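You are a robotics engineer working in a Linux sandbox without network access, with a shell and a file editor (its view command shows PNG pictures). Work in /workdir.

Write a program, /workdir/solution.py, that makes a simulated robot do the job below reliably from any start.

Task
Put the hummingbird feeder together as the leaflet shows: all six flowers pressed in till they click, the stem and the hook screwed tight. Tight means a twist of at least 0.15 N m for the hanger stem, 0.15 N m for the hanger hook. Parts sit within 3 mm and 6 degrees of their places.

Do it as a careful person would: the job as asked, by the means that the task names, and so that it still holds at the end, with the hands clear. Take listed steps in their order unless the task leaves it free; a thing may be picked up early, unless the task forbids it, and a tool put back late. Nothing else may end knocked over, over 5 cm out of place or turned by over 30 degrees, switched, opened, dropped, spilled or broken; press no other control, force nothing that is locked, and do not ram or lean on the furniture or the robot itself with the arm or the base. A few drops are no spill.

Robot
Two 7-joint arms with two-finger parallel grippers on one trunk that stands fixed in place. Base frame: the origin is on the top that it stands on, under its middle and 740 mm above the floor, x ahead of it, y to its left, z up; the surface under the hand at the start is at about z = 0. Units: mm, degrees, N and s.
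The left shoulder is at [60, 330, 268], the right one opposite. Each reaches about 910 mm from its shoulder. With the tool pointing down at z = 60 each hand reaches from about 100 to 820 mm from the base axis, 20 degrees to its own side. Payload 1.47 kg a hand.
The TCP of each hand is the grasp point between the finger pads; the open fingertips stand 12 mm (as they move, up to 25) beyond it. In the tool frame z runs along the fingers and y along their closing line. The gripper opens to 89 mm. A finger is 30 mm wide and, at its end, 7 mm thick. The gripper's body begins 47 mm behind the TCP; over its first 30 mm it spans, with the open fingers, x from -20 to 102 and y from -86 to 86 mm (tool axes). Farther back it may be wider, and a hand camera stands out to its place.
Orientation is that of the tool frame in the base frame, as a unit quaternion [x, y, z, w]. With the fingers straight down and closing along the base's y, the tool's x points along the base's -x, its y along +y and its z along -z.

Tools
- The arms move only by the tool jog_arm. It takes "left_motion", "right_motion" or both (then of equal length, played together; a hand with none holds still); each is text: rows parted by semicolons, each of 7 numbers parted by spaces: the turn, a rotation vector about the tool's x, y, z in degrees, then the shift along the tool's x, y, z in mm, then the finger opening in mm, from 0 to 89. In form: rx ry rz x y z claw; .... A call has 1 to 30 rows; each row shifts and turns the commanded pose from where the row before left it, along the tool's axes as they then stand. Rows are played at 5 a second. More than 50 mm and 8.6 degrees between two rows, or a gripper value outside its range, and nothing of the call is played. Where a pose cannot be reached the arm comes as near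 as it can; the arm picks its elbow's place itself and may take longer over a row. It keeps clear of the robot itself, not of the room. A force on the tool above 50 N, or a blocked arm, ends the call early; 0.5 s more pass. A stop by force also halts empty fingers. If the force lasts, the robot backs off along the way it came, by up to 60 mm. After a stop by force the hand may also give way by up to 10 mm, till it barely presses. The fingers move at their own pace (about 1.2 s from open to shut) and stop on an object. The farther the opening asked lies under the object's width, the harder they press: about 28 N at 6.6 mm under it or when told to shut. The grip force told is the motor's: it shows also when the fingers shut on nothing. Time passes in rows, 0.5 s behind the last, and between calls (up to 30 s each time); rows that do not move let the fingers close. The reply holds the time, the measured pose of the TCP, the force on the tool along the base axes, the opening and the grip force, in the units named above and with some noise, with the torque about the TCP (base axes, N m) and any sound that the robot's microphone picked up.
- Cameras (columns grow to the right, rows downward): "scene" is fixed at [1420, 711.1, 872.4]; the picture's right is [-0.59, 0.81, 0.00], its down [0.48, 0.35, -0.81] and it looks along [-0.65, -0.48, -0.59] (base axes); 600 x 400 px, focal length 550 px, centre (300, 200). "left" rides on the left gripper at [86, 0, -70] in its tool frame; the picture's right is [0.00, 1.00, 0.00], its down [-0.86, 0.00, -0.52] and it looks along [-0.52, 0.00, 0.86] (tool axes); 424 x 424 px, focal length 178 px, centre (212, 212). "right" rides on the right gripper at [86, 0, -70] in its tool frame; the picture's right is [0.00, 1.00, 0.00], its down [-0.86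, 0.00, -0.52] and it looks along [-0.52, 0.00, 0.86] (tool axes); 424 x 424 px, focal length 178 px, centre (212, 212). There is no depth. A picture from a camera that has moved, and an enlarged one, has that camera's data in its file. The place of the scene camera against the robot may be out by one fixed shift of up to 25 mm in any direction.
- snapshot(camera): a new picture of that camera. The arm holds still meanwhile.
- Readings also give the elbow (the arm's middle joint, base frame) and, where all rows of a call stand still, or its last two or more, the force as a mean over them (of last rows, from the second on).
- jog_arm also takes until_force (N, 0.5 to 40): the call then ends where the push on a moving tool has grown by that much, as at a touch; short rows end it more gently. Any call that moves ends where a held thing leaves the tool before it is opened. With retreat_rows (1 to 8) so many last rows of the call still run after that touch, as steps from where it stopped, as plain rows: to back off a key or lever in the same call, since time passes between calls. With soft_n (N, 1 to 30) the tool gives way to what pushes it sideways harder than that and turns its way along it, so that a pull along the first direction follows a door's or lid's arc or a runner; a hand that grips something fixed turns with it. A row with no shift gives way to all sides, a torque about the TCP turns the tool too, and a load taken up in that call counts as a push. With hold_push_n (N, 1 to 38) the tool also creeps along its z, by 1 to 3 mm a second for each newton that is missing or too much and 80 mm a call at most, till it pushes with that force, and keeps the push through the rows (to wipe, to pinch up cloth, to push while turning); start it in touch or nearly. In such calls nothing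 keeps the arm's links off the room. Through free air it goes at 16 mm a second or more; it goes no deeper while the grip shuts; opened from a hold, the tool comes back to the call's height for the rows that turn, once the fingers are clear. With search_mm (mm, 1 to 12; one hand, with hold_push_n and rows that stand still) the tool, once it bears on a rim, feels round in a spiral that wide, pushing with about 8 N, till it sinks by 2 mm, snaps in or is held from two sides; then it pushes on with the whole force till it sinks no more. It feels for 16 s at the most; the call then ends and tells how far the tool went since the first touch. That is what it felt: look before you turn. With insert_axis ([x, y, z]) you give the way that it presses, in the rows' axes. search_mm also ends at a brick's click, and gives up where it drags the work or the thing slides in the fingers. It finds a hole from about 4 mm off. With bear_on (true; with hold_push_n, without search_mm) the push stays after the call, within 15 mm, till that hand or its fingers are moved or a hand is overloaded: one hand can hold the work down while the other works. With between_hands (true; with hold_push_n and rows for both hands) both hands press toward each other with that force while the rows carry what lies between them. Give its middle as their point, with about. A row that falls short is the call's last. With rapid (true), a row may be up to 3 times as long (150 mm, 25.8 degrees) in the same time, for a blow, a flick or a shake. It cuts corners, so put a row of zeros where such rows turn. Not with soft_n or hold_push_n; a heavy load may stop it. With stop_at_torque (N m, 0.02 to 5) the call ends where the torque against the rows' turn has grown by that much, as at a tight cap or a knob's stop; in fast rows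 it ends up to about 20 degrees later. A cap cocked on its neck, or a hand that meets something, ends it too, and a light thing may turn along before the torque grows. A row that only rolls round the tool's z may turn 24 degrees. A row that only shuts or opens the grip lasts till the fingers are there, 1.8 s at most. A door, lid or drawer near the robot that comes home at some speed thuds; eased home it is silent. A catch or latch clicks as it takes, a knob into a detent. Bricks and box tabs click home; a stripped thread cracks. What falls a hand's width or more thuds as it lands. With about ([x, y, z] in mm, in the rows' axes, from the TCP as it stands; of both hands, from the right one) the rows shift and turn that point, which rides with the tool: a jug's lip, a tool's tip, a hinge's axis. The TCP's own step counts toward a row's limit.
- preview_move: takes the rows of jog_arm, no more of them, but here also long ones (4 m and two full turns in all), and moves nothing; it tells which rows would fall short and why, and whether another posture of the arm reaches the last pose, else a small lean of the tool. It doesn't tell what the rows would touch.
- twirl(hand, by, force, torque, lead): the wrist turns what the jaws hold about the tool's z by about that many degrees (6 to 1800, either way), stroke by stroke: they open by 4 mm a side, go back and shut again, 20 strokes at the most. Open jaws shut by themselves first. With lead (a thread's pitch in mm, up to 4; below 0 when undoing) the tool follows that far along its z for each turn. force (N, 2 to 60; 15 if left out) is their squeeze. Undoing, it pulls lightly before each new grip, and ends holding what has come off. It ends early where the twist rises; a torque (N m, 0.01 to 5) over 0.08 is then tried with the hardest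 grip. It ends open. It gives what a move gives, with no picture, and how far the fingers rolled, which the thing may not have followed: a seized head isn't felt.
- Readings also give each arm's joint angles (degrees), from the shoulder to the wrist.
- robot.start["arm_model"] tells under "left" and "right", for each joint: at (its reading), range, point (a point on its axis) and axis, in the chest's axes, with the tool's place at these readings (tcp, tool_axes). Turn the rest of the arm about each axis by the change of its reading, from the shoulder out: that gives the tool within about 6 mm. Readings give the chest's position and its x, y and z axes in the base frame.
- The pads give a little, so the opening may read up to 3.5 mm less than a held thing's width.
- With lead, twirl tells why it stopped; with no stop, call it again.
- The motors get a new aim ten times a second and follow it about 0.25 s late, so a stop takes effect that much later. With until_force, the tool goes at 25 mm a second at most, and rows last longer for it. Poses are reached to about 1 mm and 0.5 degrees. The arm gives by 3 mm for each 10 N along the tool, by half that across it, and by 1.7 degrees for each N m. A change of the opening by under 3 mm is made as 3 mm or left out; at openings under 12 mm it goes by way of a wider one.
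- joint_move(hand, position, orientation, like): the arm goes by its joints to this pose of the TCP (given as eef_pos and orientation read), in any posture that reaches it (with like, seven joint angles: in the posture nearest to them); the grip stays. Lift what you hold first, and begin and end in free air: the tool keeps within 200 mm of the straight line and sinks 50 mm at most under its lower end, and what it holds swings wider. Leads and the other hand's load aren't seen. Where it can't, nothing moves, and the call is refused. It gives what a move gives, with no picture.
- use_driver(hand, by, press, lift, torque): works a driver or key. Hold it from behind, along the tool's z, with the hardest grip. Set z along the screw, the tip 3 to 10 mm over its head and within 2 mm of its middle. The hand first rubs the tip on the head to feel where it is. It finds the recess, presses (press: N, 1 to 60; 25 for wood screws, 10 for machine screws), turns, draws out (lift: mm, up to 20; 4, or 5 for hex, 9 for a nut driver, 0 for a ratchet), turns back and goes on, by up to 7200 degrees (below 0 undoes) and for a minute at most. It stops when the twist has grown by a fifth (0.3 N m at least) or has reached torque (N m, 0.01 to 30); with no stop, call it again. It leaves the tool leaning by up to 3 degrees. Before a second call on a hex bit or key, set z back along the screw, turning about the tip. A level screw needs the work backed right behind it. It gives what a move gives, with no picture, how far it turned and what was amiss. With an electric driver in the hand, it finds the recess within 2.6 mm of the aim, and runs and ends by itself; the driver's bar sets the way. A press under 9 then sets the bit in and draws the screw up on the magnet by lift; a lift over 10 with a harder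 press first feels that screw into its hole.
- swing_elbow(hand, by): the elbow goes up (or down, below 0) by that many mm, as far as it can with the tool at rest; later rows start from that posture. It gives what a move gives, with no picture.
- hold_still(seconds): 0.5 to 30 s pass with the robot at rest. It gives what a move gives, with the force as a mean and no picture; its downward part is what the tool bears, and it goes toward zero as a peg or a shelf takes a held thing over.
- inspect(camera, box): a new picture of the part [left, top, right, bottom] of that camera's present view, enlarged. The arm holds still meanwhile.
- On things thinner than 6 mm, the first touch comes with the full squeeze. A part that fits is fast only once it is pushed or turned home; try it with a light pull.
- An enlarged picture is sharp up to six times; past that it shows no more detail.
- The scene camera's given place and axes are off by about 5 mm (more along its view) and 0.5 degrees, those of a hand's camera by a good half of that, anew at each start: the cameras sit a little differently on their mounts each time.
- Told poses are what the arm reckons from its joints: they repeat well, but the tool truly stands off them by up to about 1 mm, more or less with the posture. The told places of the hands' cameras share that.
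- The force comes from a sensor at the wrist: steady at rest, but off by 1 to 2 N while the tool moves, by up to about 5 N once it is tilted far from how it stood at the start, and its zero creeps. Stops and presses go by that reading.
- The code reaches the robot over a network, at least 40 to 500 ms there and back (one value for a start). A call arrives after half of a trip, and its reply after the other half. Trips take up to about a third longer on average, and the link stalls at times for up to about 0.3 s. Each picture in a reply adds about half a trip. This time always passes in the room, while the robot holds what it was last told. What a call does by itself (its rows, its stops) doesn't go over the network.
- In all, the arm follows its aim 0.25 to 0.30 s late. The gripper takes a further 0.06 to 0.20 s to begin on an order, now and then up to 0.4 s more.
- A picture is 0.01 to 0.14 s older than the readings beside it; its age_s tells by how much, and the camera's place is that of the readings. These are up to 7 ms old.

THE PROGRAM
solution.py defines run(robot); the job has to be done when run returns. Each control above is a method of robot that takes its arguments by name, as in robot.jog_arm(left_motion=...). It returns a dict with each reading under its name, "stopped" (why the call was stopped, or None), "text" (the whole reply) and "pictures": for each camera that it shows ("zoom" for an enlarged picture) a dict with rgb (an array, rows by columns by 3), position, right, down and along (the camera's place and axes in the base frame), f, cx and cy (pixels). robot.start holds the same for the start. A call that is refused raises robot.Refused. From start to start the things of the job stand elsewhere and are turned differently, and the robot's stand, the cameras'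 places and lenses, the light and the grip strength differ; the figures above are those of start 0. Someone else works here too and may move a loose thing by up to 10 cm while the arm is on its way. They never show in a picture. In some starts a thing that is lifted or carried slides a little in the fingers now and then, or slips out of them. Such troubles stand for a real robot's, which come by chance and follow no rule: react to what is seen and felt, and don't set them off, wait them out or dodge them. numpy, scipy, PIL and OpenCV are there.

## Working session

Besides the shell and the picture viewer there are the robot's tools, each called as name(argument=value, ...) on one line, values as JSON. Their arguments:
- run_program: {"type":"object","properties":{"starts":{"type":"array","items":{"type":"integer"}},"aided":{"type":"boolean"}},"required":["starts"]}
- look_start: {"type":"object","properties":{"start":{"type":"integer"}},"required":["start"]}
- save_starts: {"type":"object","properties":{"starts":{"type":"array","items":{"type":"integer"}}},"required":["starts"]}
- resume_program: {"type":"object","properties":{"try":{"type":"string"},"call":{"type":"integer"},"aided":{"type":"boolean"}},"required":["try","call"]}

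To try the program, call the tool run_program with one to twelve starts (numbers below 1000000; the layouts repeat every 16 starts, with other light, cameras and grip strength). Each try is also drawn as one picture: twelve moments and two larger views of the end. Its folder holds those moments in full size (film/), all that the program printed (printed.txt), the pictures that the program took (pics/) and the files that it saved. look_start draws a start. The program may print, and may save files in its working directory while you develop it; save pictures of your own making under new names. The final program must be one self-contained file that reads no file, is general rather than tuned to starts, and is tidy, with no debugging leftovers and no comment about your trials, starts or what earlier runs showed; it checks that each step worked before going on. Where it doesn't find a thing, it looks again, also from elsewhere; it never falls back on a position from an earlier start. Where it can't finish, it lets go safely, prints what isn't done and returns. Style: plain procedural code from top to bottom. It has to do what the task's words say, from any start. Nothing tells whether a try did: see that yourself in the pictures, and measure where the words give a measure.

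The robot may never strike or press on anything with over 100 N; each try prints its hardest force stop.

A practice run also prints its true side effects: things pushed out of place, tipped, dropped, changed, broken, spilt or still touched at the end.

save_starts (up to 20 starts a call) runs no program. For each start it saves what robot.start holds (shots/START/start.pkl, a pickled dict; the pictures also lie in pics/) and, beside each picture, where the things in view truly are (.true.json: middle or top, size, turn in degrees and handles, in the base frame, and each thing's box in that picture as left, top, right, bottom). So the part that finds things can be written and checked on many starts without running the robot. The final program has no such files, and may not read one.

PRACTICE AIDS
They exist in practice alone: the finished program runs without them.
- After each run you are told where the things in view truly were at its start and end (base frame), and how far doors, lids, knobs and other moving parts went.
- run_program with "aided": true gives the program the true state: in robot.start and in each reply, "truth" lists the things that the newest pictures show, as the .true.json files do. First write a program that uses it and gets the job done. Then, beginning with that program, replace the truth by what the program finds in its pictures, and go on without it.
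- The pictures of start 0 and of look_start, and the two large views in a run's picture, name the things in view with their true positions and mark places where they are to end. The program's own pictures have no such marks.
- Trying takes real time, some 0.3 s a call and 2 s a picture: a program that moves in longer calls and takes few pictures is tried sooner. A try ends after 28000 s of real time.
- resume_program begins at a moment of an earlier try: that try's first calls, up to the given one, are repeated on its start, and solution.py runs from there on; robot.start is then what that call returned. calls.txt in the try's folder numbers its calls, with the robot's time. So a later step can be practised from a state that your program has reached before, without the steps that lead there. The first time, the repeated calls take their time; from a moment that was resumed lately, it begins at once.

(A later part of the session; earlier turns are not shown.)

```bash
cd /workdir && cat src/a_*.py src/b_*.py src/c_*.py src/d_*.py
```

```text
"""Puts the hummingbird feeder together: cover, six flowers, stem, ant moat, hook.

Poses are 4 x 4 matrices in the base frame, in millimetres; angles are in degrees.
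A step that fails raises RuntimeError; the hands are then freed and the step is tried afresh.
"""
import heapq
from functools import cache
from itertools import product

import cv2
import numpy as np
from scipy import ndimage
from scipy.spatial.transform import Rotation

UP = np.array([0.0, 0.0, 1.0])
HANDS = ("left", "right")
OTHER = {"left": "right", "right": "left"}
CAMERA_PLACE = np.array([86.0, 0.0, -70.0])
CAMERA_AXES = np.array([[0.0, 1.0, 0.0], [-0.856, 0.0, -0.517], [-0.517, 0.0, 0.856]])

state = {}


# ---------------------------------------------------------------- geometry

def unit(v):
    return v / np.linalg.norm(v)


def wrap(degrees):
    return (degrees + 180) % 360 - 180


def turn(vector):
    """Rotation matrix of a rotation vector in degrees."""
    return cv2.Rodrigues(np.radians(np.asarray(vector, float)))[0]


def turn_vector(R):
    return Rotation.from_matrix(R).as_rotvec(degrees=True)


def angle(a, b):
    return np.degrees(np.arccos(np.clip(unit(a) @ unit(b), -1, 1)))


def bearing(v):
    return np.degrees(np.arctan2(v[1], v[0]))


def span(a, b):
    """Distance between two points, seen from above."""
    return np.hypot(*(a - b)[:2])


def pose(position=(0, 0, 0), R=np.eye(3)):
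    T = np.eye(4)
    T[:3, :3], T[:3, 3] = R, position
    return T


def inverse(T):
    return pose(-T[:3, :3].T @ T[:3, 3], T[:3, :3].T)


def shifted(T, by):
    return pose(T[:3, 3] + by, T[:3, :3])


def apply(T, points):
    return np.asarray(points, float) @ T[:3, :3].T + T[:3, 3]


def aim(heading, tilt=0.0):
    """Tool orientation: camera side toward `heading`, fingers raised that way by `tilt`."""
    return turn(UP * heading) @ turn([0, -tilt, 0]) @ np.diag([1.0, -1.0, -1.0])


def heading_of(T):
    return wrap(bearing(T[:3, 1]) + 90)


def backed(T, by):
    """A tool pose drawn back along its fingers."""
    return shifted(T, -by * T[:3, 2])


def upright(T):
    """A pose tipped the shortest way so that its z points up."""
    return pose(T[:3, 3], Rotation.align_vectors([UP], [T[:3, 2]])[0].as_matrix() @ T[:3, :3])


# ---------------------------------------------------------------- shapes of the parts
# A shape is a list of convex pieces. Its origin is the middle of its foot, its z its axis.

def lathe(profile, centre=(0.0, 0.0), sides=32):
    a = np.linspace(0, 2 * np.pi, sides, endpoint=False)
    return np.vstack([np.column_stack([centre[0] + r * np.cos(a), centre[1] + r * np.sin(a), 0 * a + z])
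                      for r, z in profile])


def circle(radius, count, first=0.0):
    a = np.radians(first) + np.arange(count) * 2 * np.pi / count
    return np.column_stack([radius * np.cos(a), radius * np.sin(a), 0 * a])


def wire(corners, radius):
    ball = lathe([(radius * np.cos(a), radius * np.sin(a)) for a in np.radians([-75, -40, 0, 40, 75])], sides=10)
    return [np.vstack([ball + a, ball + b]) for a, b in zip(corners, corners[1:])]


PETAL = [(4.9, 13.2), (7.7, 16.8), (8.4, 20.7), (6.3, 23.1)]
BOW = [(12.9 * np.sin(a), 0, 37.9 - 12.9 * np.cos(a)) for a in np.radians(np.linspace(43, 269, 8))]
SHAPES = {
    "flower": [lathe([(3.8, 0), (4.35, 0.6), (4.35, 10)]), lathe([(7.85, 8), (9.1, 14)])]
              + [lathe(PETAL, centre) for centre in circle(7.65, 5)],
    "hook": [lathe([(10.3, 0), (11, 0.7), (11, 10.5), (10.3, 11.2), (1.5, 15.5)])]
            + wire([(0, 0, 13.5), (0, 0, 21.6)] + BOW, 2.15),
    "moat": [lathe([(26.9, 3), (28, 27)], sides=48), lathe([(8, 0), (8, 30)])],
    "stem": [lathe([(12, 0), (12.8, 0.8), (12.8, 13.3), (12, 14.1)]), lathe([(9, 14), (5, 19)]),
             lathe([(5, 14), (5, 72)]), lathe([(10, 71.3), (10, 75.4)]), lathe([(2.8, 75), (2.8, 109.3), (1.8, 110.5)])],
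    "cover": [lathe([(80, 7), (80, 8.2), (76, 12.5)], sides=96)],
    "stud": [lathe([(2.8, -5.3), (2.8, -1.2), (1.8, 0)])],
    "dish": [lathe([(11.1, 4.2), (8, 35.8)]), lathe([(2.8, 35), (2.8, 58.6), (1.8, 59.8)])],
}
MIDDLES = {kind: (np.vstack(pieces).min(0) + np.vstack(pieces).max(0)) / 2 * UP for kind, pieces in SHAPES.items()}
MARKS = {"flower": [20.4 * UP], "cover": circle(54.1, 6) + 10.3 * UP}
GOLDEN = ("flower", "hook", "stem")
SCREWED = ("stem", "hook")
USUAL_AGREEMENT = {"flower": 0.95, "hook": 0.82, "stem": 0.79, "moat": 0.96}

# The room that a part takes, as rounded boxes: half length, half width, bottom, top.
BOUNDS = {
    "dish": [(76, 76, 0, 36), (9, 9, 0, 60)],
    "cover": [(105, 105, 0, 12.5), (16, 16, 0, 27)],
    "flower": [(16, 16, 13, 23), (9, 9, 0, 14)],
    "stem": [(13, 13, 0, 19), (10, 10, 0, 76), (4, 4, 0, 111)],
    "moat": [(28, 28, 0, 30)],
    "hook": [(11, 11, 0, 15), (15, 3, 20, 53)],
}

# Where a part can be gripped: height on its axis, width there, and how much less it is liked.
GRIPS = {
    "cover": [(21, 31, 0)],
    "flower": [(19, 29.5, 0), (4, 8.7, 6)],
    "stem": [(73.3, 20, 0), (7, 25.6, 0), (40, 10, 1)],
    "moat": [(19, 55.5, 0)],
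    "hook": [(38, 4.3, 0), (5.6, 22, 0)],
}

# Heights on the finished feeder, above the table.
COVER_FOOT, PLATE_TOP, DISH_STUD, STEM_FOOT, MOAT_FOOT, STEM_STUD = 27.0, 39.5, 59.8, 54.0, 129.4, 164.5

# The twist in N m that a screwed part must be seen to resist; the task asks for 0.15.
FIRM_TWIST = 0.24

# How far a pose may be off in a fit: along x, y, z and about them.
LOOSE = (9, 9, 9, 30, 30, 30)
STANDING = (9, 9, 0.02, 0.02, 0.02, 30)


# ---------------------------------------------------------------- fitting shapes to pictures

def project(view, points):
    local = (np.asarray(points, float) - view["origin"]) @ view["axes"].T
    return view["f"] * local[..., :2] / local[..., 2:] + view["centre"]


def ray(view, pixels):
    flat = (np.asarray(pixels, float) - view["centre"]) / view["f"]
    return np.concatenate([flat, np.ones_like(flat[..., :1])], -1) @ view["axes"]


def at_height(view, pixels, z):
    direction = ray(view, pixels)
    return view["origin"] + direction * (z - view["origin"][2]) / direction[..., 2:]


def scale_at(view, point):
    """Pixels per millimetre at a point."""
    return view["f"] / ((point - view["origin"]) @ view["axes"][2])


def sample(image, pixels):
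    pixels = np.ascontiguousarray(pixels, np.float32)
    return cv2.remap(image, pixels, None, cv2.INTER_LINEAR, borderMode=cv2.BORDER_REPLICATE)


def within(view, pixels, margin=0):
    height, width = view["rgb"].shape[:2]
    return ((pixels >= margin) & (pixels <= [width - 1 - margin, height - 1 - margin])).all(-1)


def silhouette(view, pieces, T):
    """Mask of a shape, and the hull of each of its convex pieces."""
    mask = np.zeros(view["rgb"].shape[:2], np.uint8)
    hulls = []
    for piece in pieces:
        points = apply(T, piece)
        if ((points - view["origin"]) @ view["axes"][2]).min() < 10:
            continue
        pixels = np.clip(project(view, points), -5000, 5000)
        order = cv2.convexHull(pixels.astype(np.float32), returnPoints=False)[:, 0]
        cv2.fillConvexPoly(mask, np.round(pixels[order] * 16).astype(np.int32), 1, shift=4)
        order = np.append(order, order[0])
        hulls.append((piece[order], pixels[order]))
    return mask, hulls


def outline(view, pieces, T):
    """Points on the outline of a shape: in its own frame, as pixels, and their normals."""
    mask, hulls = silhouette(view, pieces, T)
    found = [np.zeros((1, 5))]
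    for points, pixels in hulls:
        sides = np.diff(pixels, axis=0)
        lengths = np.linalg.norm(sides, axis=1) + 1e-9
        ends = np.cumsum(lengths)
        along = np.arange(0, ends[-1], 4.0)
        k = np.searchsorted(ends, along)
        back = ((ends[k] - along) / lengths[k])[:, None]
        normals = sides[k, ::-1] * [1, -1] / lengths[k, None]
        found.append(np.hstack([points[k] * back + points[k + 1] * (1 - back), normals]))
    points, normals = np.hsplit(np.vstack(found), [3])
    pixels = project(view, apply(T, points))
    keep = within(view, pixels, 4) & (sample(mask, (pixels + 2.5 * normals)[None])[0] == 0)
    keep[0] = False
    return points[keep], pixels[keep], normals[keep]


def find_edges(view, pixels, normals, reach):
    """Along each normal, the offset to the outermost place where the part's tint ends, and whether it does."""
    room = int(reach * view["scale"]) + 6
    steps = np.arange(-room, room + 1)
    lines = pixels[:, None] + normals[:, None] * steps[:, None]
    tints = sample(view["tint"], lines)
    inside, outside = tints[:, :-6], tints[:, 6:]
    change = np.linalg.norm(np.diff(sample(view["rgb"], lines), axis=1), axis=2)
    sharp = change[:, 2:-3] + change[:, 3:-2]
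    peak = sharp >= ndimage.maximum_filter1d(sharp, 5, axis=1)
    ends = peak & (inside > (1.0 if reach > 2 else 0.6)) & (outside < 0.85) & (inside - outside > 0.33)
    k = 2 * room - 3 - ends[:, ::-1].argmax(1)
    rows = np.arange(len(k))
    near = k[:, None] + np.arange(-3, 3)
    weight = change[rows[:, None], near] ** 3 + 1e-9
    offsets = (weight * (steps[near] + 0.5)).sum(1) / weight.sum(1)
    hidden = sample(view["hidden"], lines)[rows, k + 3] > 0
    return offsets, ends.any(1) & ~hidden & within(view, lines[rows, k], 3)


def sight_planes(view, pixel):
    """Normals of two planes that meet in the line of sight through a pixel."""
    return np.column_stack([np.eye(2), (view["centre"] - pixel) / view["f"]]) @ view["axes"]


def intersect(views, pixels):
    planes = [sight_planes(view, pixel) for view, pixel in zip(views, pixels)]
    levels = [plane @ view["origin"] for view, plane in zip(views, planes)]
    return np.linalg.lstsq(np.vstack(planes), np.concatenate(levels), rcond=None)[0]


def sighted_marks(view, kind, T, reach):
    """The marks of a part (holes, a flower's eye) that a picture shows: their numbers and pixels."""
    found = {}
    if angle(T[:3, 2], view["origin"] - T[:3, 3]) < 65:
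        for k, mark in enumerate(MARKS.get(kind, [])):
            for pixel in view["marks"]:
                if np.linalg.norm(pixel - project(view, apply(T, mark))) < reach * view["scale"]:
                    found[k] = pixel
    return found


def observations(view, kind, T, reach):
    """Points of a part, each with a plane through the camera that it should lie in, its miss and a weight."""
    points, pixels, normals = outline(view, SHAPES[kind], T)
    planes, weights = np.zeros((0, 3)), np.zeros(0)
    if len(points):
        offsets, good = find_edges(view, pixels, normals, reach)
        flat = (pixels + normals * offsets[:, None] - view["centre"]) / view["f"]
        planes = np.column_stack([normals, -(normals * flat).sum(1)]) @ view["axes"]
        points, planes, weights = points[good], planes[good], np.full(good.sum(), 300 / len(good))
    for k, pixel in sighted_marks(view, kind, T, reach + 2).items():
        points = np.vstack([points, MARKS[kind][k], MARKS[kind][k]])
        planes, weights = np.vstack([planes, sight_planes(view, pixel)]), np.append(weights, [80, 80])
    points, planes = apply(T, points), planes / np.linalg.norm(planes, axis=1, keepdims=True)
    miss = ((points - view["origin"]) * planes).sum(1)
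    return points, planes, miss, weights / (1 + (miss / max(0.25, reach / 2 - 0.3)) ** 2)


def refine(views, kind, T, spread=LOOSE, frame=np.eye(3), reach=5, calibrate=False):
    """Move a part until its outline and marks lie where the pictures show them.

    `spread` is how far it may be off along and about the axes of `frame`.
    With `calibrate`, the seat of the hand's camera is corrected along with it.
    """
    axes = np.kron(np.eye(2), frame)
    prior = np.diag(np.repeat([0, 0, 3.0 ** -2, 0.5 ** -2], 3))
    prior[:6, :6] = axes @ np.diag(np.power(spread, -2.0)) @ axes.T
    count = 12 if calibrate else 6
    moved = np.zeros(12)
    for width in np.maximum(reach * 0.75 ** np.arange(10), 1):
        pivot = apply(T, MIDDLES[kind])
        normal, pull = prior.copy(), -prior @ moved
        for view in views:
            points, planes, miss, weights = observations(view, kind, T, width)
            R = view["tool"][:3, :3]
            J = np.hstack([planes, np.radians(np.cross(points - pivot, planes)),
                           -planes @ R, np.radians(np.cross(planes, points - view["origin"])) @ R])
            normal += J.T @ (J * weights[:, None])
            pull -= J.T @ (weights * miss)
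        step = np.linalg.solve(normal[:count, :count], pull[:count])
        moved[:count] += step
        T = pose(pivot + step[:3], turn(step[3:6])) @ shifted(T, -pivot)
        if calibrate:
            state["mount"][views[0]["hand"]] += step[6:]
            views = [mounted(view) for view in views]
    return T


def agreement(views, kind, T):
    """How well a part at a pose covers its colour in the pictures, from 0 to 1."""
    shares = []
    for view in views:
        shape = silhouette(view, SHAPES[kind], T)[0]
        around = cv2.dilate(shape, np.ones((int(8 * view["scale"]) | 1,) * 2, np.uint8)) > 0
        either = ((shape > 0) | (view["mask"] & around)) & (view["hidden"] == 0)
        shares.append((view["mask"] & (shape > 0)).sum() / max(either.sum(), 0.3 * shape.sum(), 1))
    return float(np.mean(shares))


def lying_ways(kind):
    """Orientations in which a part may have come to rest."""
    leans, rolls = {"flower": ((0, 58, 90, 180), (0, 36)), "hook": ((0, 98), range(0, 360, 45)),
                    "moat": ((0, 25, 90, 180), (0,)), "stem": ((0, 15, 92), (0,))}[kind]
    return [turn(UP * way) @ turn([0, lean, 0]) @ turn(UP * roll) for lean in leans for roll in rolls
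            for way in range(0, 360 if lean % 180 else 1, 24)]


def coarse(view):
    """A picture at a quarter of its size, with a map that is positive on the colour sought."""
    signs = np.where(view["hidden"] > 0, 0, view["mask"] - 0.5).astype(np.float32)
    return dict(view, f=view["f"] / 4, centre=(view["centre"] - 1.5) / 4, rgb=view["rgb"][::4, ::4],
                signs=cv2.resize(signs, None, fx=0.25, fy=0.25, interpolation=cv2.INTER_AREA))


def identify(views, kind, point):
    """The pose of a part near a point from two close pictures, and how well it agrees with them."""
    small = [coarse(view) for view in views]
    guesses = []
    for R in lying_ways(kind):
        T = pose(point - R @ MIDDLES[kind], R)
        pixels = []
        for view in small:
            shape = silhouette(view, SHAPES[kind], T)[0].astype(np.float32)
            room = int(22 * view["scale"] / 4)
            scores = cv2.matchTemplate(np.pad(view["signs"], room), shape, cv2.TM_CCORR)
            pixels.append(project(view, point) + cv2.minMaxLoc(scores)[3] - room)
        T = shifted(T, intersect(small, pixels) - point)
        guesses.append((sum((silhouette(view, SHAPES[kind], T)[0] * view["signs"]).sum() for view in small), T))
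    guesses = [T for _, T in sorted(guesses, key=lambda guess: -guess[0])]
    on_end = [T for end in (1, -1) for T in [T for T in guesses if T[2, 2] * end > 0.99][:1]]

    def merit(T):
        sunk = max(0, ground(apply(T, MIDDLES[kind])) - lowest(kind, T) - 3)
        return agreement(views, kind, T) + sum(0.04 * len(sighted_marks(view, kind, T, 1)) for view in views) - sunk / 50

    T = max((refine(views, kind, T) for T in on_end + guesses[:4]), key=merit)
    T = max((refine(views, kind, T @ pose(R=turn(UP * roll))) for roll in (0, -24, 24)), key=merit)
    return T, agreement(views, kind, T)
```

```bash
cd /workdir && cat src/e_*.py src/f_*.py
```

```text
# ---------------------------------------------------------------- keeping clear of things

def block(T, low, high, rounding=0.0):
    """An obstacle: a box between two corners in the frame T, its upright edges rounded."""
    low, high = np.array(low, float), np.array(high, float)
    return inverse(T @ pose((low + high) / 2)), (high - low) / 2, rounding


def distances(points, blocks):
    """For each point, its distance from the nearest obstacle; below zero inside one."""
    nearest = np.full(len(points), 999.0)
    for T, half, rounding in blocks:
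        x, y, z = (np.abs(apply(T, points)) - half + [rounding, rounding, 0]).T
        side = np.hypot(np.maximum(x, 0), np.maximum(y, 0)) + np.minimum(np.maximum(x, y), 0) - rounding
        gap = np.hypot(np.maximum(side, 0), np.maximum(z, 0)) + np.minimum(np.maximum(side, z), 0)
        nearest = np.minimum(nearest, gap)
    return nearest


def floor(z):
    return block(pose(), (-2000, -2000, -500), (2000, 2000, z))


def ground(point):
    """The height of the table, or of the peg board, under a point."""
    x, y, _ = np.abs(apply(inverse(state["fixtures"]["board"]), point))
    return 10 if x < 150 and y < 125 else 0


def lowest(kind, T):
    return apply(T, np.vstack(SHAPES[kind]))[:, 2].min()


def leaflet_face():
    return block(state["fixtures"]["leaflet"] @ pose(R=turn([0, -25, 0])), (-25, -215, 0), (2, 215, 295))


def part_blocks(kind, T):
    return [block(T, (-x, -y, low), (x, y, high), y) for x, y, low, high in BOUNDS[kind]]


def obstacles(skip=None):
    """Everything known to be on the table, but for one part."""
    blocks = [floor(0)]
    if "leaflet" in state["fixtures"]:
        blocks.append(leaflet_face())
    if "board" in state["fixtures"]:
        board = state["fixtures"]["board"]
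        blocks.append(block(board, (-165, -140, 0), (165, 140, 10)))
        blocks += [block(board, (x, -100, 0), (x + 30, 100, 24)) for x in (25, 95)]
        blocks += [block(board, (-75, y - 5, 0), (-65, y + 5, 24), 5) for y in (-85, 90)]
    for part in state["parts"]:
        if part is not skip:
            blocks += part_blocks(part["kind"], part["pose"])
    return blocks


def finger_reach(opening):
    """How far the fingertips stand beyond the TCP."""
    return np.sqrt(55 ** 2 - (opening / 2 - 9) ** 2) - 30


def hand_boxes(opening):
    """The fingers, the gripper's body, its camera and its plug, as boxes in the tool frame."""
    tip, y = finger_reach(opening), opening / 2
    finger = [(15, y, y + 7, tip - 6, tip), (15, y, y + 13, tip - 37, tip - 6),
              (17, y, y + 32, tip - 55, tip - 37), (22, y, y + 52, -80, tip - 55)]
    boxes = [((-x, min(side * a, side * b), low), (x, max(side * a, side * b), high))
             for x, a, b, low, high in finger for side in (-1, 1)]
    return boxes + [((-24, -55, -80), (24, 55, -47)), ((-42, -55, -150), (42, 55, -77)),
                    ((20, -26, -100), (107, 26, -52)), ((-60, -30, -120), (-37, 30, -76))]


def hand_blocks(T, opening):
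    return [block(T, low, high) for low, high in hand_boxes(opening)]


@cache
def hand_points(opening):
    """Points over the hand, close together on the fingertips."""
    points = []
    for k, (low, high) in enumerate(hand_boxes(opening)):
        step = 8 if k < 4 else 28
        points += product(*[np.linspace(a, b, int((b - a) / step) + 2) for a, b in zip(low, high)])
    return np.array(points)


def laden_points(hand):
    """Points over a hand and over what it holds."""
    held = state["held"][hand]
    if held is None:
        return hand_points(state["claw"][hand])
    corners = np.vstack([lathe([(x, low), (x, high)], sides=12) for x, _, low, high in BOUNDS[held["kind"]]])
    return np.vstack([hand_points(held["width"]), apply(held["pose"], corners)])


# ---------------------------------------------------------------- the arms

def chain(hand, joints):
    """Axes and points of an arm's joints, and the pose of its tool."""
    arm = state["arms"][hand]
    R, offset = np.eye(3), state["chest"]
    axes, points = [], []
    for axis, point, change in zip(arm["axis"], arm["point"], joints - arm["at"]):
        axes.append(R @ axis)
        points.append(R @ point + offset)
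        R = R @ turn(axis * change)
        offset = points[-1] - R @ point
    return np.array(axes), np.array(points), pose(R @ arm["tcp"] + offset, R @ arm["tool_axes"].T)


def shoulder(hand):
    return state["arms"][hand]["point"][0] + state["chest"]


def converge(hand, T, joints, caution=1, least=-180):
    """Joint angles near the given ones that reach T well inside their ranges; None if there are none."""
    low, high = state["arms"][hand]["range"].T
    low, high = low + caution * np.array([8, 8, 8, 25, 8, 8, 12]), high - caution * np.array([8, 8, 8, 12, 8, 8, 12])
    low[0] = max(low[0], least)
    freedom = np.array([1, 1, 0.15, 1, 1, 1, 2.0] if least == -180 else [0.15, 1, 1, 1, 1, 1, 2.0])
    for _ in range(25):
        axes, points, now = chain(hand, joints)
        error = np.concatenate([(T[:3, 3] - now[:3, 3]) / 5, np.degrees(cv2.Rodrigues(T[:3, :3] @ now[:3, :3].T)[0][:, 0])])
        if np.abs(error).max() < 0.1:
            return joints
        J = np.vstack([np.radians(np.cross(axes, now[:3, 3] - points).T) / 5, axes.T]) * freedom
        step = freedom * (J.T @ np.linalg.solve(J @ J.T + 0.002 * np.eye(6), error))
        joints = np.clip(joints + step * min(1, 30 / np.abs(step).max()), low, high)
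    return None


def shoulder_crowded(hand):
    """Whether the shoulder's housing may sweep into the leaflet when the first joint turns outward."""
    return "leaflet" not in state["fixtures"] or distances([shoulder(hand)], [leaflet_face()])[0] < 120


def posture(hand, T):
    """The most comfortable joint angles for a tool pose; None if it is out of reach."""
    wrist = T[:3, 3] - 247 * T[:3, 2] - shoulder(hand)
    if np.linalg.norm(wrist) > 725:
        return None
    side = 1 if hand == "left" else -1
    lean = T[:3, 2] @ np.cross(UP, unit(wrist * [1, 1, 0]))
    inward, roll = -side * bearing(wrist), side * wrap(heading_of(T) - bearing(wrist))
    for twist in (0, 70, -70) if abs(lean) > 0.3 else (0,):
        joints = converge(hand, T, np.array([inward, 20, 0, 110, twist, 45, roll]))
        if joints is not None and abs(joints[2]) < 45 and abs(joints[4]) < 125:
            if joints[0] < 22 and shoulder_crowded(hand):
                tucked = converge(hand, T, joints + np.array([1, 0, -1, 0, 0, 0, 0]) * (22 - joints[0]), least=22)
                return joints if tucked is None or np.abs(tucked - joints).max() > 70 else tucked
            return joints
    return None


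def clearance(hand, joints, points, blocks):
    """The least distance from the obstacles of an arm and of points that ride on its tool."""
    _, hinges, T = chain(hand, joints)
    hinges = np.column_stack([hinges, [62, 62, 62, 62, 82, 82, 55]])
    links = np.vstack([np.linspace(hinges[a], hinges[b], 8) for a, b in ((0, 2), (2, 3), (3, 4), (4, 6))])
    gaps = distances(np.vstack([links[:, :3], apply(T, points)]), blocks)
    return min((gaps[:len(links)] - links[:, 3]).min(), gaps[len(links):].min())


def raised(T, points, level):
    """A tool pose lifted until its points are above a level."""
    return shifted(T, UP * max(0, level - apply(T, points)[:, 2].min()))


def workable(hand, T, blocks):
    """Whether an arm can come down on a pose from above without touching anything."""
    body = hand_points(30)[hand_points(30)[:, 2] < -45]
    for stage in (T, raised(T, hand_points(30), 135)):
        joints = posture(hand, stage)
        if joints is None or clearance(hand, joints, body, blocks) < 6:
            return False
    return True


def command(name, **arguments):
    """Call the robot and keep its readings."""
    reply = getattr(state["robot"], name)(**arguments)
    if "time" in reply:
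        state["reading"] = reply
    return reply


def read(hand, name):
    return np.array(state["reading"][f"{hand}_{name}"], float)


def tool(hand):
    return pose(read(hand, "eef_pos"), Rotation.from_quat(read(hand, "orientation")).as_matrix())


def play(hand, rows, loaded=False, **options):
    """Play rows of (turn, shift) and keep track of the commanded pose; tell why they were cut short, if so.

    While `loaded`, the tool is meant to stand off its commanded pose, pressing on something.
    """
    for first in range(0, len(rows), 30):
        batch = rows[first:first + 30]
        text = "; ".join(" ".join(f"{v:.3f}" for v in [*row, state["claw"][hand]]) for row in batch)
        stopped = command("jog_arm", **{hand + "_motion": text}, **options)["stopped"]
        aimed, now = state["aimed"][hand], tool(hand)
        for row in batch:
            aimed = aimed @ pose(row[3:], turn(row[:3]))
        gap, twist = now[:3, 3] - aimed[:3, 3], turn_vector(now[:3, :3] @ aimed[:3, :3].T)
        astray = np.linalg.norm(gap) > 1.5 or np.linalg.norm(twist) > 1.2
        share = 1.0 if stopped else 0.0 if loaded else 1.0 if astray else 0.1
        state["aimed"][hand] = pose(aimed[:3, 3] + share * gap, turn(share * twist) @ aimed[:3, :3])
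        if stopped and "left the tool" in stopped and state["held"][hand]:
            kind, state["held"][hand] = state["held"][hand]["kind"], None
            raise RuntimeError(f"the {kind} has slipped out of the {hand} hand")
        if stopped:
            return stopped
    return None


def glide(hand, goal, step=30.0, **options):
    """Move the tool on a straight line to a pose."""
    start = state["aimed"][hand]
    shift = goal[:3, 3] - start[:3, 3]
    spin = turn_vector(start[:3, :3].T @ goal[:3, :3])
    count = int(max(np.linalg.norm(shift) / step, np.linalg.norm(spin) / 7)) + 1
    rows = [np.concatenate([spin, (start[:3, :3] @ turn(spin * k / count)).T @ shift]) / count for k in range(count)]
    return play(hand, rows + [np.zeros(6)], **options)


def slide(hand, shift, step=30.0, **options):
    """Shift the tool without turning it."""
    return glide(hand, shifted(state["aimed"][hand], shift), step, **options)


def move(hand, goal, step=30.0, **options):
    """Glide to a pose with nothing in the way."""
    stopped = glide(hand, goal, step, **options)
    if stopped:
        raise RuntimeError(f"the {hand} hand was stopped: {stopped}")


def set_claw(hand, opening):
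    """Drive the fingers to an opening and tell where they stopped."""
    state["claw"][hand] = float(np.clip(opening, 0, 89))
    play(hand, [np.zeros(6)] * 2)
    return float(read(hand, "grip_width"))


def swing(hand, T, joints, splits=2):
    """Go by the joints to a pose; in halves if the robot refuses the whole way."""
    try:
        stopped = command("joint_move", hand=hand, position=T[:3, 3].tolist(), like=joints.tolist(),
                          orientation=Rotation.from_matrix(T[:3, :3]).as_quat().tolist())["stopped"]
    except state["robot"].Refused:
        if not splits:
            return move(hand, T)
        half = (read(hand, "joint angles") + joints) / 2
        swing(hand, chain(hand, half)[2], half, splits - 1)
        return swing(hand, T, joints, splits - 1)
    state["aimed"][hand] = tool(hand) if stopped else T
    if stopped:
        raise RuntimeError(f"the {hand} arm was stopped: {stopped}")


def aloft(hand, T, points, level):
    """A tool pose lifted to a level, and drawn in toward the shoulder as far as the arm's reach needs."""
    inward = unit((shoulder(hand) - T[:3, 3]) * [1, 1, 0])
    lifted = raised(T, points, level)
    for by in np.arange(0, 0.3 * (lifted[2, 3] - T[2, 3]) + 1, 6):
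        if posture(hand, shifted(lifted, by * inward)) is not None:
            return shifted(lifted, by * inward)
    return lifted


def route(hand, goal):
    """Poses and postures that lead from above the tool to above a goal, clear of everything."""
    points, start, now = laden_points(hand), state["aimed"][hand], read(hand, "joint angles")
    blocks = obstacles() + hand_blocks(tool(OTHER[hand]), state["claw"][OTHER[hand]])
    levels = (135, 200, 260, 340)
    outward = bearing((start[:3, 3] + goal[:3, 3]) / 2 - shoulder(hand))
    detours = [pose(shoulder(hand) + turn(UP * way) @ [far, 0, 70], aim(way, 25))
               for way, far in ((outward, 560), (outward, 660), (bearing(start[:3, 3] - shoulder(hand)), 480), (0, 480))]
    detours = [[]] + [[(T, posture(hand, T))] for T in detours]
    firsts = [aloft(hand, backed(start, by), points, level) for by in (0, 80) for level in levels]
    firsts = [(T, converge(hand, T, now, 0)) for T in firsts]
    lasts = [(T, posture(hand, T)) for T in (aloft(hand, goal, points, level) for level in levels)]
    best = (0, None)
    for detour, first, last in product(detours, firsts, lasts):
        stages = [first, *detour, last]
        if all(joints is not None for _, joints in stages):
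            path = [joints for (_, a), (_, b) in zip(stages, stages[1:]) for joints in np.linspace(a, b, 14)[1:-1]]
            best = max(best, (min(clearance(hand, joints, points, blocks) for joints in path), stages), key=lambda way: way[0])
            if best[0] > 12:
                break
    if best[1] is None:
        raise RuntimeError(f"the {hand} arm has no free way")
    return best[1]


def travel(hand, goal):
    """Rise, swing across and come down on a pose."""
    (above, _), *stages = route(hand, goal)
    if not np.allclose(above, state["aimed"][hand], atol=2):
        move(hand, above)
    for T, joints in stages:
        swing(hand, T, joints)
    if state["aimed"][hand][2, 3] > goal[2, 3] + 0.5:
        move(hand, goal, 25)


def park(hand):
    """Take a hand out to its own side, clear of the work."""
    place = np.array([330.0, np.sign(shoulder(hand)[1]) * 520, 300.0])
    if np.linalg.norm(state["aimed"][hand][:3, 3] - place) > 20:
        travel(hand, pose(place, aim(bearing(place - shoulder(hand)))))
```

```bash
cd /workdir && cat src/g_*.py src/h_*.py
```

```text
# ---------------------------------------------------------------- pictures

def mounted(view):
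    """Set the place of a hand's picture from the tool's pose and the camera's measured seat."""
    T, error = view["tool"], state["mount"][view["hand"]]
    view["origin"] = apply(T, CAMERA_PLACE + error[:3])
    view["axes"] = CAMERA_AXES @ (T[:3, :3] @ turn(error[3:])).T
    return view


def as_view(hand, picture):
    rgb = cv2.GaussianBlur((picture["rgb"] / state["white"][hand]).astype(np.float32), (0, 0), 0.7)
    centre = np.array([picture["cx"], picture["cy"]]) - 0.5
    return mounted({"hand": hand, "tool": tool(hand), "rgb": rgb, "f": picture["f"], "centre": centre})


def snapshot(hand):
    return as_view(hand, command("snapshot", camera=hand)["pictures"][hand])


def close_up(hand, point, size):
    """An enlarged picture, `size` millimetres across, of the place round a point."""
    view = as_view(hand, state["robot"].start["pictures"][hand])
    half = np.clip(size / 2 * scale_at(view, point), 35, 211)
    middle = np.clip(project(view, point), half, 2 * view["centre"] - half)
    box = np.round(np.concatenate([middle - half, middle + half])).astype(int).tolist()
    return as_view(hand, command("inspect", camera=hand, box=box)["pictures"]["zoom"])


def tint(rgb, kind):
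    """How much each pixel has of the colour of a kind of part; from 1 on it counts as that colour."""
    r, g, b = np.moveaxis(rgb + 3, -1, 0)
    if kind == "moat":
        return np.log(g / np.maximum(r, 0.9 * b)) / 0.25
    red = np.log(r / np.maximum(g, b)) / 0.75
    if kind == "cover":
        return red
    golden = np.log(g / b) / 0.69 * (g < 1.15 * r) * (r > 20)
    return np.maximum(red, golden) if kind == "dish" else golden


def blobs(mask):
    """Labels of the connected parts of a mask, and for each its number, middle and area."""
    count, labels, stats, middles = cv2.connectedComponentsWithStats(mask.astype(np.uint8))
    return labels, [(k, middles[k], stats[k, 4]) for k in range(1, count)]


def cover_holes(view):
    """Pixels of the middles of the holes through the cover."""
    scale = view["scale"]
    redness = np.clip(view["rgb"][..., 0] - view["rgb"][..., 1:].max(2), 0, 255).astype(np.uint8)
    around = cv2.medianBlur(redness, int(20 * scale) | 1)
    labels, gaps = blobs((redness < 0.4 * around) & (around > 25))
    found = []
    for k, middle, area in gaps:
        if 15 < area / scale ** 2 < 160 and within(view, middle, 6 * scale):
            spread = np.sqrt(np.linalg.eigvalsh(np.cov(np.nonzero(labels == k))))
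            if area > 0.93 * 4 * np.pi * spread.prod() and 6 < 4 * spread[1] / scale < 15:
                found.append(middle)
    return found


def flower_eyes(view, mask):
    """Pixels of the dark middles of flowers."""
    scale = view["scale"]
    light = np.minimum(view["rgb"].max(2), 255).astype(np.uint8)
    dark = mask & (light < 0.55 * cv2.medianBlur(light, int(8 * scale) | 1)) & (tint(view["rgb"], "flower") < 1.2)
    return [middle for _, middle, area in blobs(dark)[1] if 3 < area / scale ** 2 < 26]


def disc(view, size):
    return cv2.getStructuringElement(cv2.MORPH_ELLIPSE, (int(size * view["scale"]) | 1,) * 2)


def coloured(view, tints, gap):
    """Where a picture has a colour, without specks and with gaps under `gap` square millimetres filled."""
    mask = cv2.morphologyEx((tints > 1).astype(np.uint8), cv2.MORPH_CLOSE, disc(view, 1))
    mask = cv2.morphologyEx(mask, cv2.MORPH_OPEN, disc(view, 1)) > 0
    labels, gaps = blobs(~mask)
    return mask | np.isin(labels, [k for k, _, area in gaps if area < gap * view["scale"] ** 2])


def prepared(view, kind, point, skip=None, margin=1):
    """A picture with the maps that the fit of a part near a point needs.

    The hand counts as hiding things, and so do other parts than `skip` that could be mistaken for it.
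    """
    view = dict(view, scale=scale_at(view, point), tint=tint(view["rgb"], kind))
    mask = coloured(view, view["tint"], 2500 if kind == "moat" else 150)
    hidden = (view["rgb"].max(2) < 60) & (np.ptp(view["rgb"], axis=2) < 14) & ~mask
    hidden[max(0, int(view["centre"][1] + 0.69 * view["f"])):] = True
    for part in state["parts"]:
        if part is not skip and part["kind"] in (("moat",) if kind == "moat" else GOLDEN):
            hidden |= cv2.dilate(silhouette(view, SHAPES[part["kind"]], part["pose"])[0], disc(view, 2 * margin)) > 0
    marks = flower_eyes(view, mask) if kind == "flower" else []
    if kind == "cover":
        golden = (tint(view["rgb"], "flower") > 1) & (view["tint"] < 1) | (tint(view["rgb"], "moat") > 1)
        golden = cv2.morphologyEx(coloured(view, 2 * golden, 150).astype(np.uint8), cv2.MORPH_CLOSE, disc(view, 12))
        labels, patches = blobs(golden)
        view["heads"] = [middle for _, middle, area in patches if area > 350 * view["scale"] ** 2]
        others = np.isin(labels, [k for k, _, area in patches if area > 150 * view["scale"] ** 2]).astype(np.uint8)
        others = cv2.dilate(others, disc(view, 3))
        hidden |= others > 0
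        marks = [pixel for pixel in cover_holes(view) if not sample(others, [[pixel]])]
    return dict(view, mask=mask & ~hidden, hidden=hidden.astype(np.float32), marks=marks)


def middle_of(part):
    return apply(part["pose"], MIDDLES[part["kind"]])


def portrait(hand, part):
    """A prepared close picture of a part where it is thought to be."""
    size = np.linalg.norm(np.ptp(np.vstack(SHAPES[part["kind"]]), axis=0)) + 25
    return prepared(close_up(hand, middle_of(part), size), part["kind"], middle_of(part), part)


def viewpoint(hand, point, offset, roll=0, tilts=(0, 12, 24, 36, 48, 60, -12, -24)):
    """A pose of a hand at which a point lies at `offset` in its tool frame, tilted no more than it must be."""
    blocks = obstacles()
    for share, tilt in product((1, 0.6), tilts):
        R = aim(bearing(point - shoulder(hand)), tilt) @ turn(UP * roll * share)
        T = pose(point - R @ offset, R)
        if distances(apply(T, laden_points(hand)), blocks).min() > 10 and workable(hand, T, blocks):
            return T
    return None


def look_from(hand, *view):
    T = viewpoint(hand, *view)
    if T is None:
        raise RuntimeError(f"the {hand} hand cannot look there")
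    park(OTHER[hand])
    travel(hand, T)


# ---------------------------------------------------------------- finding the peg board and the leaflet

def table_grid(z):
    x, y = np.meshgrid(np.arange(100, 900, 2.0), np.arange(-760, 760, 2.0), indexing="ij")
    return np.dstack([x, y, 0 * x + z])


def seen_from_above(view, z):
    """A picture laid on the table at a height, and where it shows anything."""
    grid = table_grid(z)
    pixels = project(view, grid)
    colours = sample(view["rgb"], pixels) + 1
    shown = within(view, pixels) & (pixels[..., 1] < 335) & ((grid - view["origin"]) @ view["axes"][2] > 0)
    return colours, shown & (colours.max(2) > 0.4 * np.median(colours[shown].max(1)))


def whiteness(view, z):
    """A map of the table: 1 where it is white, -1 where it is wood, 0 where it is not seen."""
    colours, shown = seen_from_above(view, z)
    blue = np.log(colours[..., 2] / colours[..., 0])
    return np.clip((blue - np.percentile(blue[shown], 25) - 0.27) / 0.1, -1, 1) * shown


def balance(view):
    """Learn a camera's colour cast from the white things on the table."""
    colours = seen_from_above(view, 10)[0]
    white = np.median(colours[(whiteness(view, 10) > 0.9) & (colours.max(2) < 250)], axis=0)
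    state["white"][view["hand"]] *= white / white.mean()


def match_patches(chart, patches):
    """The pose at which rectangles (x from, x to, y from, y to, value) fit a map best, and how well."""
    x, y = np.meshgrid(*2 * [np.arange(-240, 241, 2.0)], indexing="ij")
    pattern = np.zeros(x.shape, np.float32)
    for x0, x1, y0, y1, value in patches:
        pattern[(x > x0) & (x < x1) & (y > y0) & (y < y1)] = value
    best = (0, pose())
    for yaw in range(-30, 31):
        turned = cv2.warpAffine(pattern, cv2.getRotationMatrix2D((120, 120), yaw, 1), pattern.shape)
        scores = cv2.filter2D(chart, -1, turned, borderType=cv2.BORDER_CONSTANT) / np.abs(pattern).sum()
        place = np.unravel_index(scores.argmax(), scores.shape)
        if scores[place] > best[0]:
            best = (scores[place], pose([100 + 2 * place[0], 2 * place[1] - 760, 0], turn(UP * yaw)))
    return best


def find_fixtures(views):
    """Find the peg board and the foot of the leaflet in wide pictures."""
    board = [(-177, 177, -152, 152, -1), (-165, 165, -140, 140, 1), (-153, 153, -128, 128, 0),
             (15, 135, -110, 110, 0.3), (29, 51, -96, 96, -1), (99, 121, -96, 96, -1)]
    leaflet = [(-16, 16, -237, 237, -1), (-16, 0, -213, 213, 1)]
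    for name, z, patches in (("board", 10, board), ("leaflet", 0, leaflet)):
        chart = np.clip(sum(whiteness(view, z) for view in views), -1, 1).astype(np.float32)
        if name == "leaflet":
            chart[table_grid(0)[..., 0] > 520] = 0
        score, T = match_patches(chart, patches)
        if score > 0.4:
            state["fixtures"][name] = T


def survey():
    """Look over the whole table with both hands: find the peg board, the leaflet, the cover and the dish."""
    for x in (540, 480, 590):
        views = []
        for hand, tilt, places in (("left", 15, (350, 110)), ("right", 5, (-90, -330))):
            park(OTHER[hand])
            set_claw(hand, 89)
            for y in places:
                travel(hand, pose([x, y, 300], aim(0, tilt + (x > 540) * 10)))
                views.append(snapshot(hand))
            balance(views[-1])
        find_fixtures(views)
        if len(state["fixtures"]) == 2 and spot_red_parts(views):
            return
    raise RuntimeError("the peg board, the leaflet, the cover and the dish are not all to be seen")


# ---------------------------------------------------------------- finding the dish and the cover

def known(kind, fitted=None):
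    """The known parts of a kind; only those on the feeder, or only the loose ones, if asked."""
    return [part for part in state["parts"] if part["kind"] == kind and fitted in (None, part["fitted"])]


def remember(kind, T, fitted=False):
    state["parts"].append({"kind": kind, "pose": T, "fitted": fitted})
    return state["parts"][-1]


def forget(parts):
    state["parts"] = [part for part in state["parts"] if all(part is not gone for gone in parts)]


def relocate(part, T):
    """Note a part's new pose; what is fitted to it goes along."""
    change = T @ inverse(part["pose"])
    for other in state["parts"]:
        if other is part or (other["fitted"] and part["fitted"]):
            other["pose"] = change @ other["pose"]


def on_table(view, pixel):
    """Whether a pixel shows the table within reach, rather than the leaflet or the room."""
    point = at_height(view, pixel, 20)
    sight = np.linspace(view["origin"], point, 60)
    return 200 < point[0] < 850 and abs(point[1]) < 700 and distances(sight, [leaflet_face()]).min() > 6


def red_places(view, kind):
    """Where a wide picture shows the cover, or the dish's red post, each with its radius."""
    red = (tint(view["rgb"], "cover") > 1).astype(np.uint8)
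    circles = []
    for contour in cv2.findContours(red, cv2.RETR_EXTERNAL, cv2.CHAIN_APPROX_NONE)[0]:
        if cv2.contourArea(contour) > 12 and on_table(view, contour[:, 0].mean(0)):
            middle, radius = cv2.minEnclosingCircle(at_height(view, contour[:, 0], 24)[:, :2].astype(np.float32))
            circles.append((np.array([*middle, 0.0]), radius, cv2.contourArea(contour)))
    covers = [(place, area) for place, radius, area in circles if 60 < radius < 130]
    posts = [(place, area) for place, radius, area in circles
             if 6 < radius < 32 and all(span(place, cover) > 130 for cover, _ in covers)]
    return covers if kind == "cover" else posts


def spot_red_parts(views):
    """Note roughly where the cover and the dish are; tell whether both are known."""
    for kind in ("cover",) if known("cover", True) else ("cover", "dish"):
        places = [found for view in views for found in red_places(view, kind)]
        if kind == "dish":
            places = [found for found in places if span(found[0], known("cover")[0]["pose"][:3, 3]) > 130]
        if not places:
            return kind == "dish" and bool(known("dish"))
        part = (known(kind) or [remember(kind, pose(UP * 10 * (kind == "cover")), kind == "dish")])[0]
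        place = max(places, key=lambda found: found[1])[0]
        relocate(part, pose(place + UP * part["pose"][2, 3], part["pose"][:3, :3]))
    return True


def square_up(view, T):
    """Turn the cover's pose so that its holes lie at the holes and flowers in a picture."""
    seen = [at_height(view, pixel, T[2, 3] + z) for name, z in (("marks", 10), ("heads", 22)) for pixel in view[name]]
    phases = [np.exp(6j * np.radians(bearing(point))) for point in apply(inverse(T), np.reshape(seen, (-1, 3)))
              if abs(np.hypot(*point[:2]) - 54) < 12]
    return T @ pose(R=turn(UP * np.degrees(np.angle(sum(phases))) / 6))


def locate(hand, part):
    """Measure where the dish or the cover stands, following it if it has been moved; return the picture."""
    kind = part["kind"]

    def settled(T):
        for reach in (10, 3):
            T = refine([view], kind, T, STANDING, reach=reach)
            T = square_up(view, T) if kind == "cover" else T
        return T

    for roll in (0, 25, -60, 60):
        look_from(hand, middle_of(part), (-10, 0, 180), roll)
        before = part["pose"]
        places = [place for place, _ in red_places(snapshot(hand), kind)] or [before[:3, 3] * [1, 1, 0]]
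        rough = pose(min(places, key=lambda place: span(place, before[:3, 3])) + UP * before[2, 3], before[:3, :3])
        view = portrait(hand, dict(part, pose=rough))
        T = max(settled(before), settled(rough), key=lambda T: agreement([view], kind, T))
        share = agreement([view], kind, T)
        relocate(part, T if share > 0.7 else rough)
        if share > 0.83 and span(T[:3, 3], before[:3, 3]) < 40:
            return view
    raise RuntimeError(f"the {kind} is not to be seen clearly")


def calibrate(hand, cover):
    """Measure how the cover lies, and how a hand's camera sits on its mount, from pictures from four sides."""
    views, mount = [], state["mount"][hand].copy()
    for offset, roll, tilts in (((0, 50, 150), 0, (35, 48, 24, 12)), ((0, 0, 150), 110, (0, 12, 24, 36, 48)),
                                ((0, 0, 150), -110, (0, 12, 24, 36, 48)), ((0, -25, 90), -20, (0, 12, 24, 36, 48))):
        look_from(hand, middle_of(cover), offset, roll, tilts)
        views.append(portrait(hand, cover))
    T = refine(views, "cover", cover["pose"], (9, 9, 20, 10, 10, 30), reach=14, calibrate=hand not in state["calibrated"])
    for level in (0, 10, COVER_FOOT):
        if abs(T[2, 3] - level) < 4.5 and angle(T[:3, 2], UP) < 1.5:
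            state["mount"][hand] = mount.copy()
            T = refine([mounted(view) for view in views], "cover", shifted(upright(T), UP * (level - T[2, 3])),
                       (9, 9, 1, 0.03, 0.03, 30), reach=8, calibrate=hand not in state["calibrated"])
    views = [mounted(view) for view in views]
    if min(agreement([view], "cover", T) for view in views) < 0.65:
        state["mount"][hand] = mount
        raise RuntimeError("the cover cannot be measured where it lies")
    relocate(cover, T)
    state["calibrated"].add(hand)


# ---------------------------------------------------------------- finding the small parts

def strangers(view):
    """Pixels of the patches of a picture's colour that no known part explains, the largest first."""
    patches = blobs(cv2.morphologyEx(view["mask"].astype(np.uint8), cv2.MORPH_CLOSE, disc(view, 9)))[1]
    return [pixel for _, pixel, area in sorted(patches, key=lambda patch: -patch[2])
            if area > 110 * view["scale"] ** 2 and on_table(view, pixel)]


def crossings(views, point):
    """Places near a point where the lines of sight to unexplained patches of two pictures meet."""
    places = []
    for pixels in product(*[strangers(view)[:6] for view in views]):
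        place = intersect(views, pixels)
        if span(place, point) < 80 and -5 < place[2] < 200:
            miss = max(np.linalg.norm(project(view, place) - pixel) / view["scale"] for view, pixel in zip(views, pixels))
            places.append((span(place, point) + 4 * miss, tuple(place)))
    return [np.array(place) for _, place in sorted(places)]


def examine(hand, colour, point):
    """Look closely from two sides at a patch of colour, and remember the part that it proves to be."""
    kinds = ["moat"] if colour == "moat" else [kind for kind in GOLDEN if kind == "flower" or not known(kind, True)]
    best = (0.78, None, None)
    for rolls in ((50, -50), (-85, 15)):
        views = []
        for T in [viewpoint(hand, point, (0, 0, 150), roll) for roll in rolls]:
            if T is not None and all(strangers(view) for view in views):
                travel(hand, T)
                views.append(prepared(close_up(hand, point, 150), colour, point))
        if len(views) < 2 or not strangers(views[1]):
            break
        for middle, kind in product(crossings(views, point)[:2] + [point], kinds):
            if best[0] < 0.93:
                T, share = identify(views, kind, middle)
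                best = max(best, (share / USUAL_AGREEMENT[kind], kind, T), key=lambda fit: fit[0])
        if best[0] > 0.9 or not best[1]:
            break
        point = apply(best[2], MIDDLES[best[1]])
    _, kind, T = best
    if kind:
        forget([] if kind == "flower" else known(kind, False))
        remember(kind, T)


def take_stock(hand, view, centre):
    """Forget the loose parts that a picture shows to be gone, and examine what is new in it."""
    for part in [part for kind in USUAL_AGREEMENT for part in known(kind, False)]:
        seen = prepared(view, part["kind"], centre, part)
        shape = (silhouette(seen, SHAPES[part["kind"]], part["pose"])[0] > 0) & (seen["hidden"] == 0)
        if shape.sum() > 200 * seen["scale"] ** 2 and seen["mask"][shape].mean() < 0.15:
            forget([part])
    for colour in ("flower", "moat"):
        visited = []
        while len(visited) < 14:
            places = [at_height(view, pixel, 22) for pixel in strangers(prepared(view, colour, centre, margin=5))]
            places = [place for place in places if all(span(place, other) > 6 for other in visited)]
            if not places:
                break
            visited.append(places[0])
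            examine(hand, colour, places[0])


def find(kind):
    """The loose parts of a kind: looked for round the peg board first, then all over the table."""
    board, feeder = state["fixtures"]["board"][:3, 3], known("dish")[0]["pose"][:3, 3]
    for hand, centre in (("left", board), ("right", feeder), ("left", board + [-90, 130, 0]), ("left", board + [80, 100, 0]),
                         ("right", np.array([540.0, -420.0, 0.0])), ("right", (board + feeder) / 2)):
        set_claw(hand, 89)
        look_from(hand, centre + 20 * UP, (-70, 0, 290))
        take_stock(hand, close_up(hand, centre, 540), centre)
        if known(kind, False):
            return known(kind, False)
    raise RuntimeError(f"no loose {kind} is to be seen")


def open_holes(hand):
    """Look at the cover on the dish, note the flowers that stand in it, and return the holes seen open."""
    cover = known("cover")[0]
    forget(known("flower", True))
    view = locate(hand, cover)
    holes, seen = apply(cover["pose"], circle(54.1, 6) + 12.5 * UP), sighted_marks(view, "cover", cover["pose"], 3)
    for hole in [hole for k, hole in enumerate(holes) if k not in seen]:
        forget([part for part in known("flower", False) if span(middle_of(part), hole) < 30])
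        flowers = prepared(view, "flower", hole)
        fits = [refine([flowers], "flower", pose(hole - 7 * UP, turn(UP * roll)), (3, 3, 0.02, 0.02, 0.02, 30), reach=5)
                for roll in (0, 24, 48)]
        T = max(fits, key=lambda T: agreement([flowers], "flower", T))
        if agreement([flowers], "flower", T) > 0.72 and span(T[:3, 3], hole) < 3.5:
            remember("flower", T, True)
    take_stock(hand, view, middle_of(cover))
    return [holes[k] for k in seen]
```

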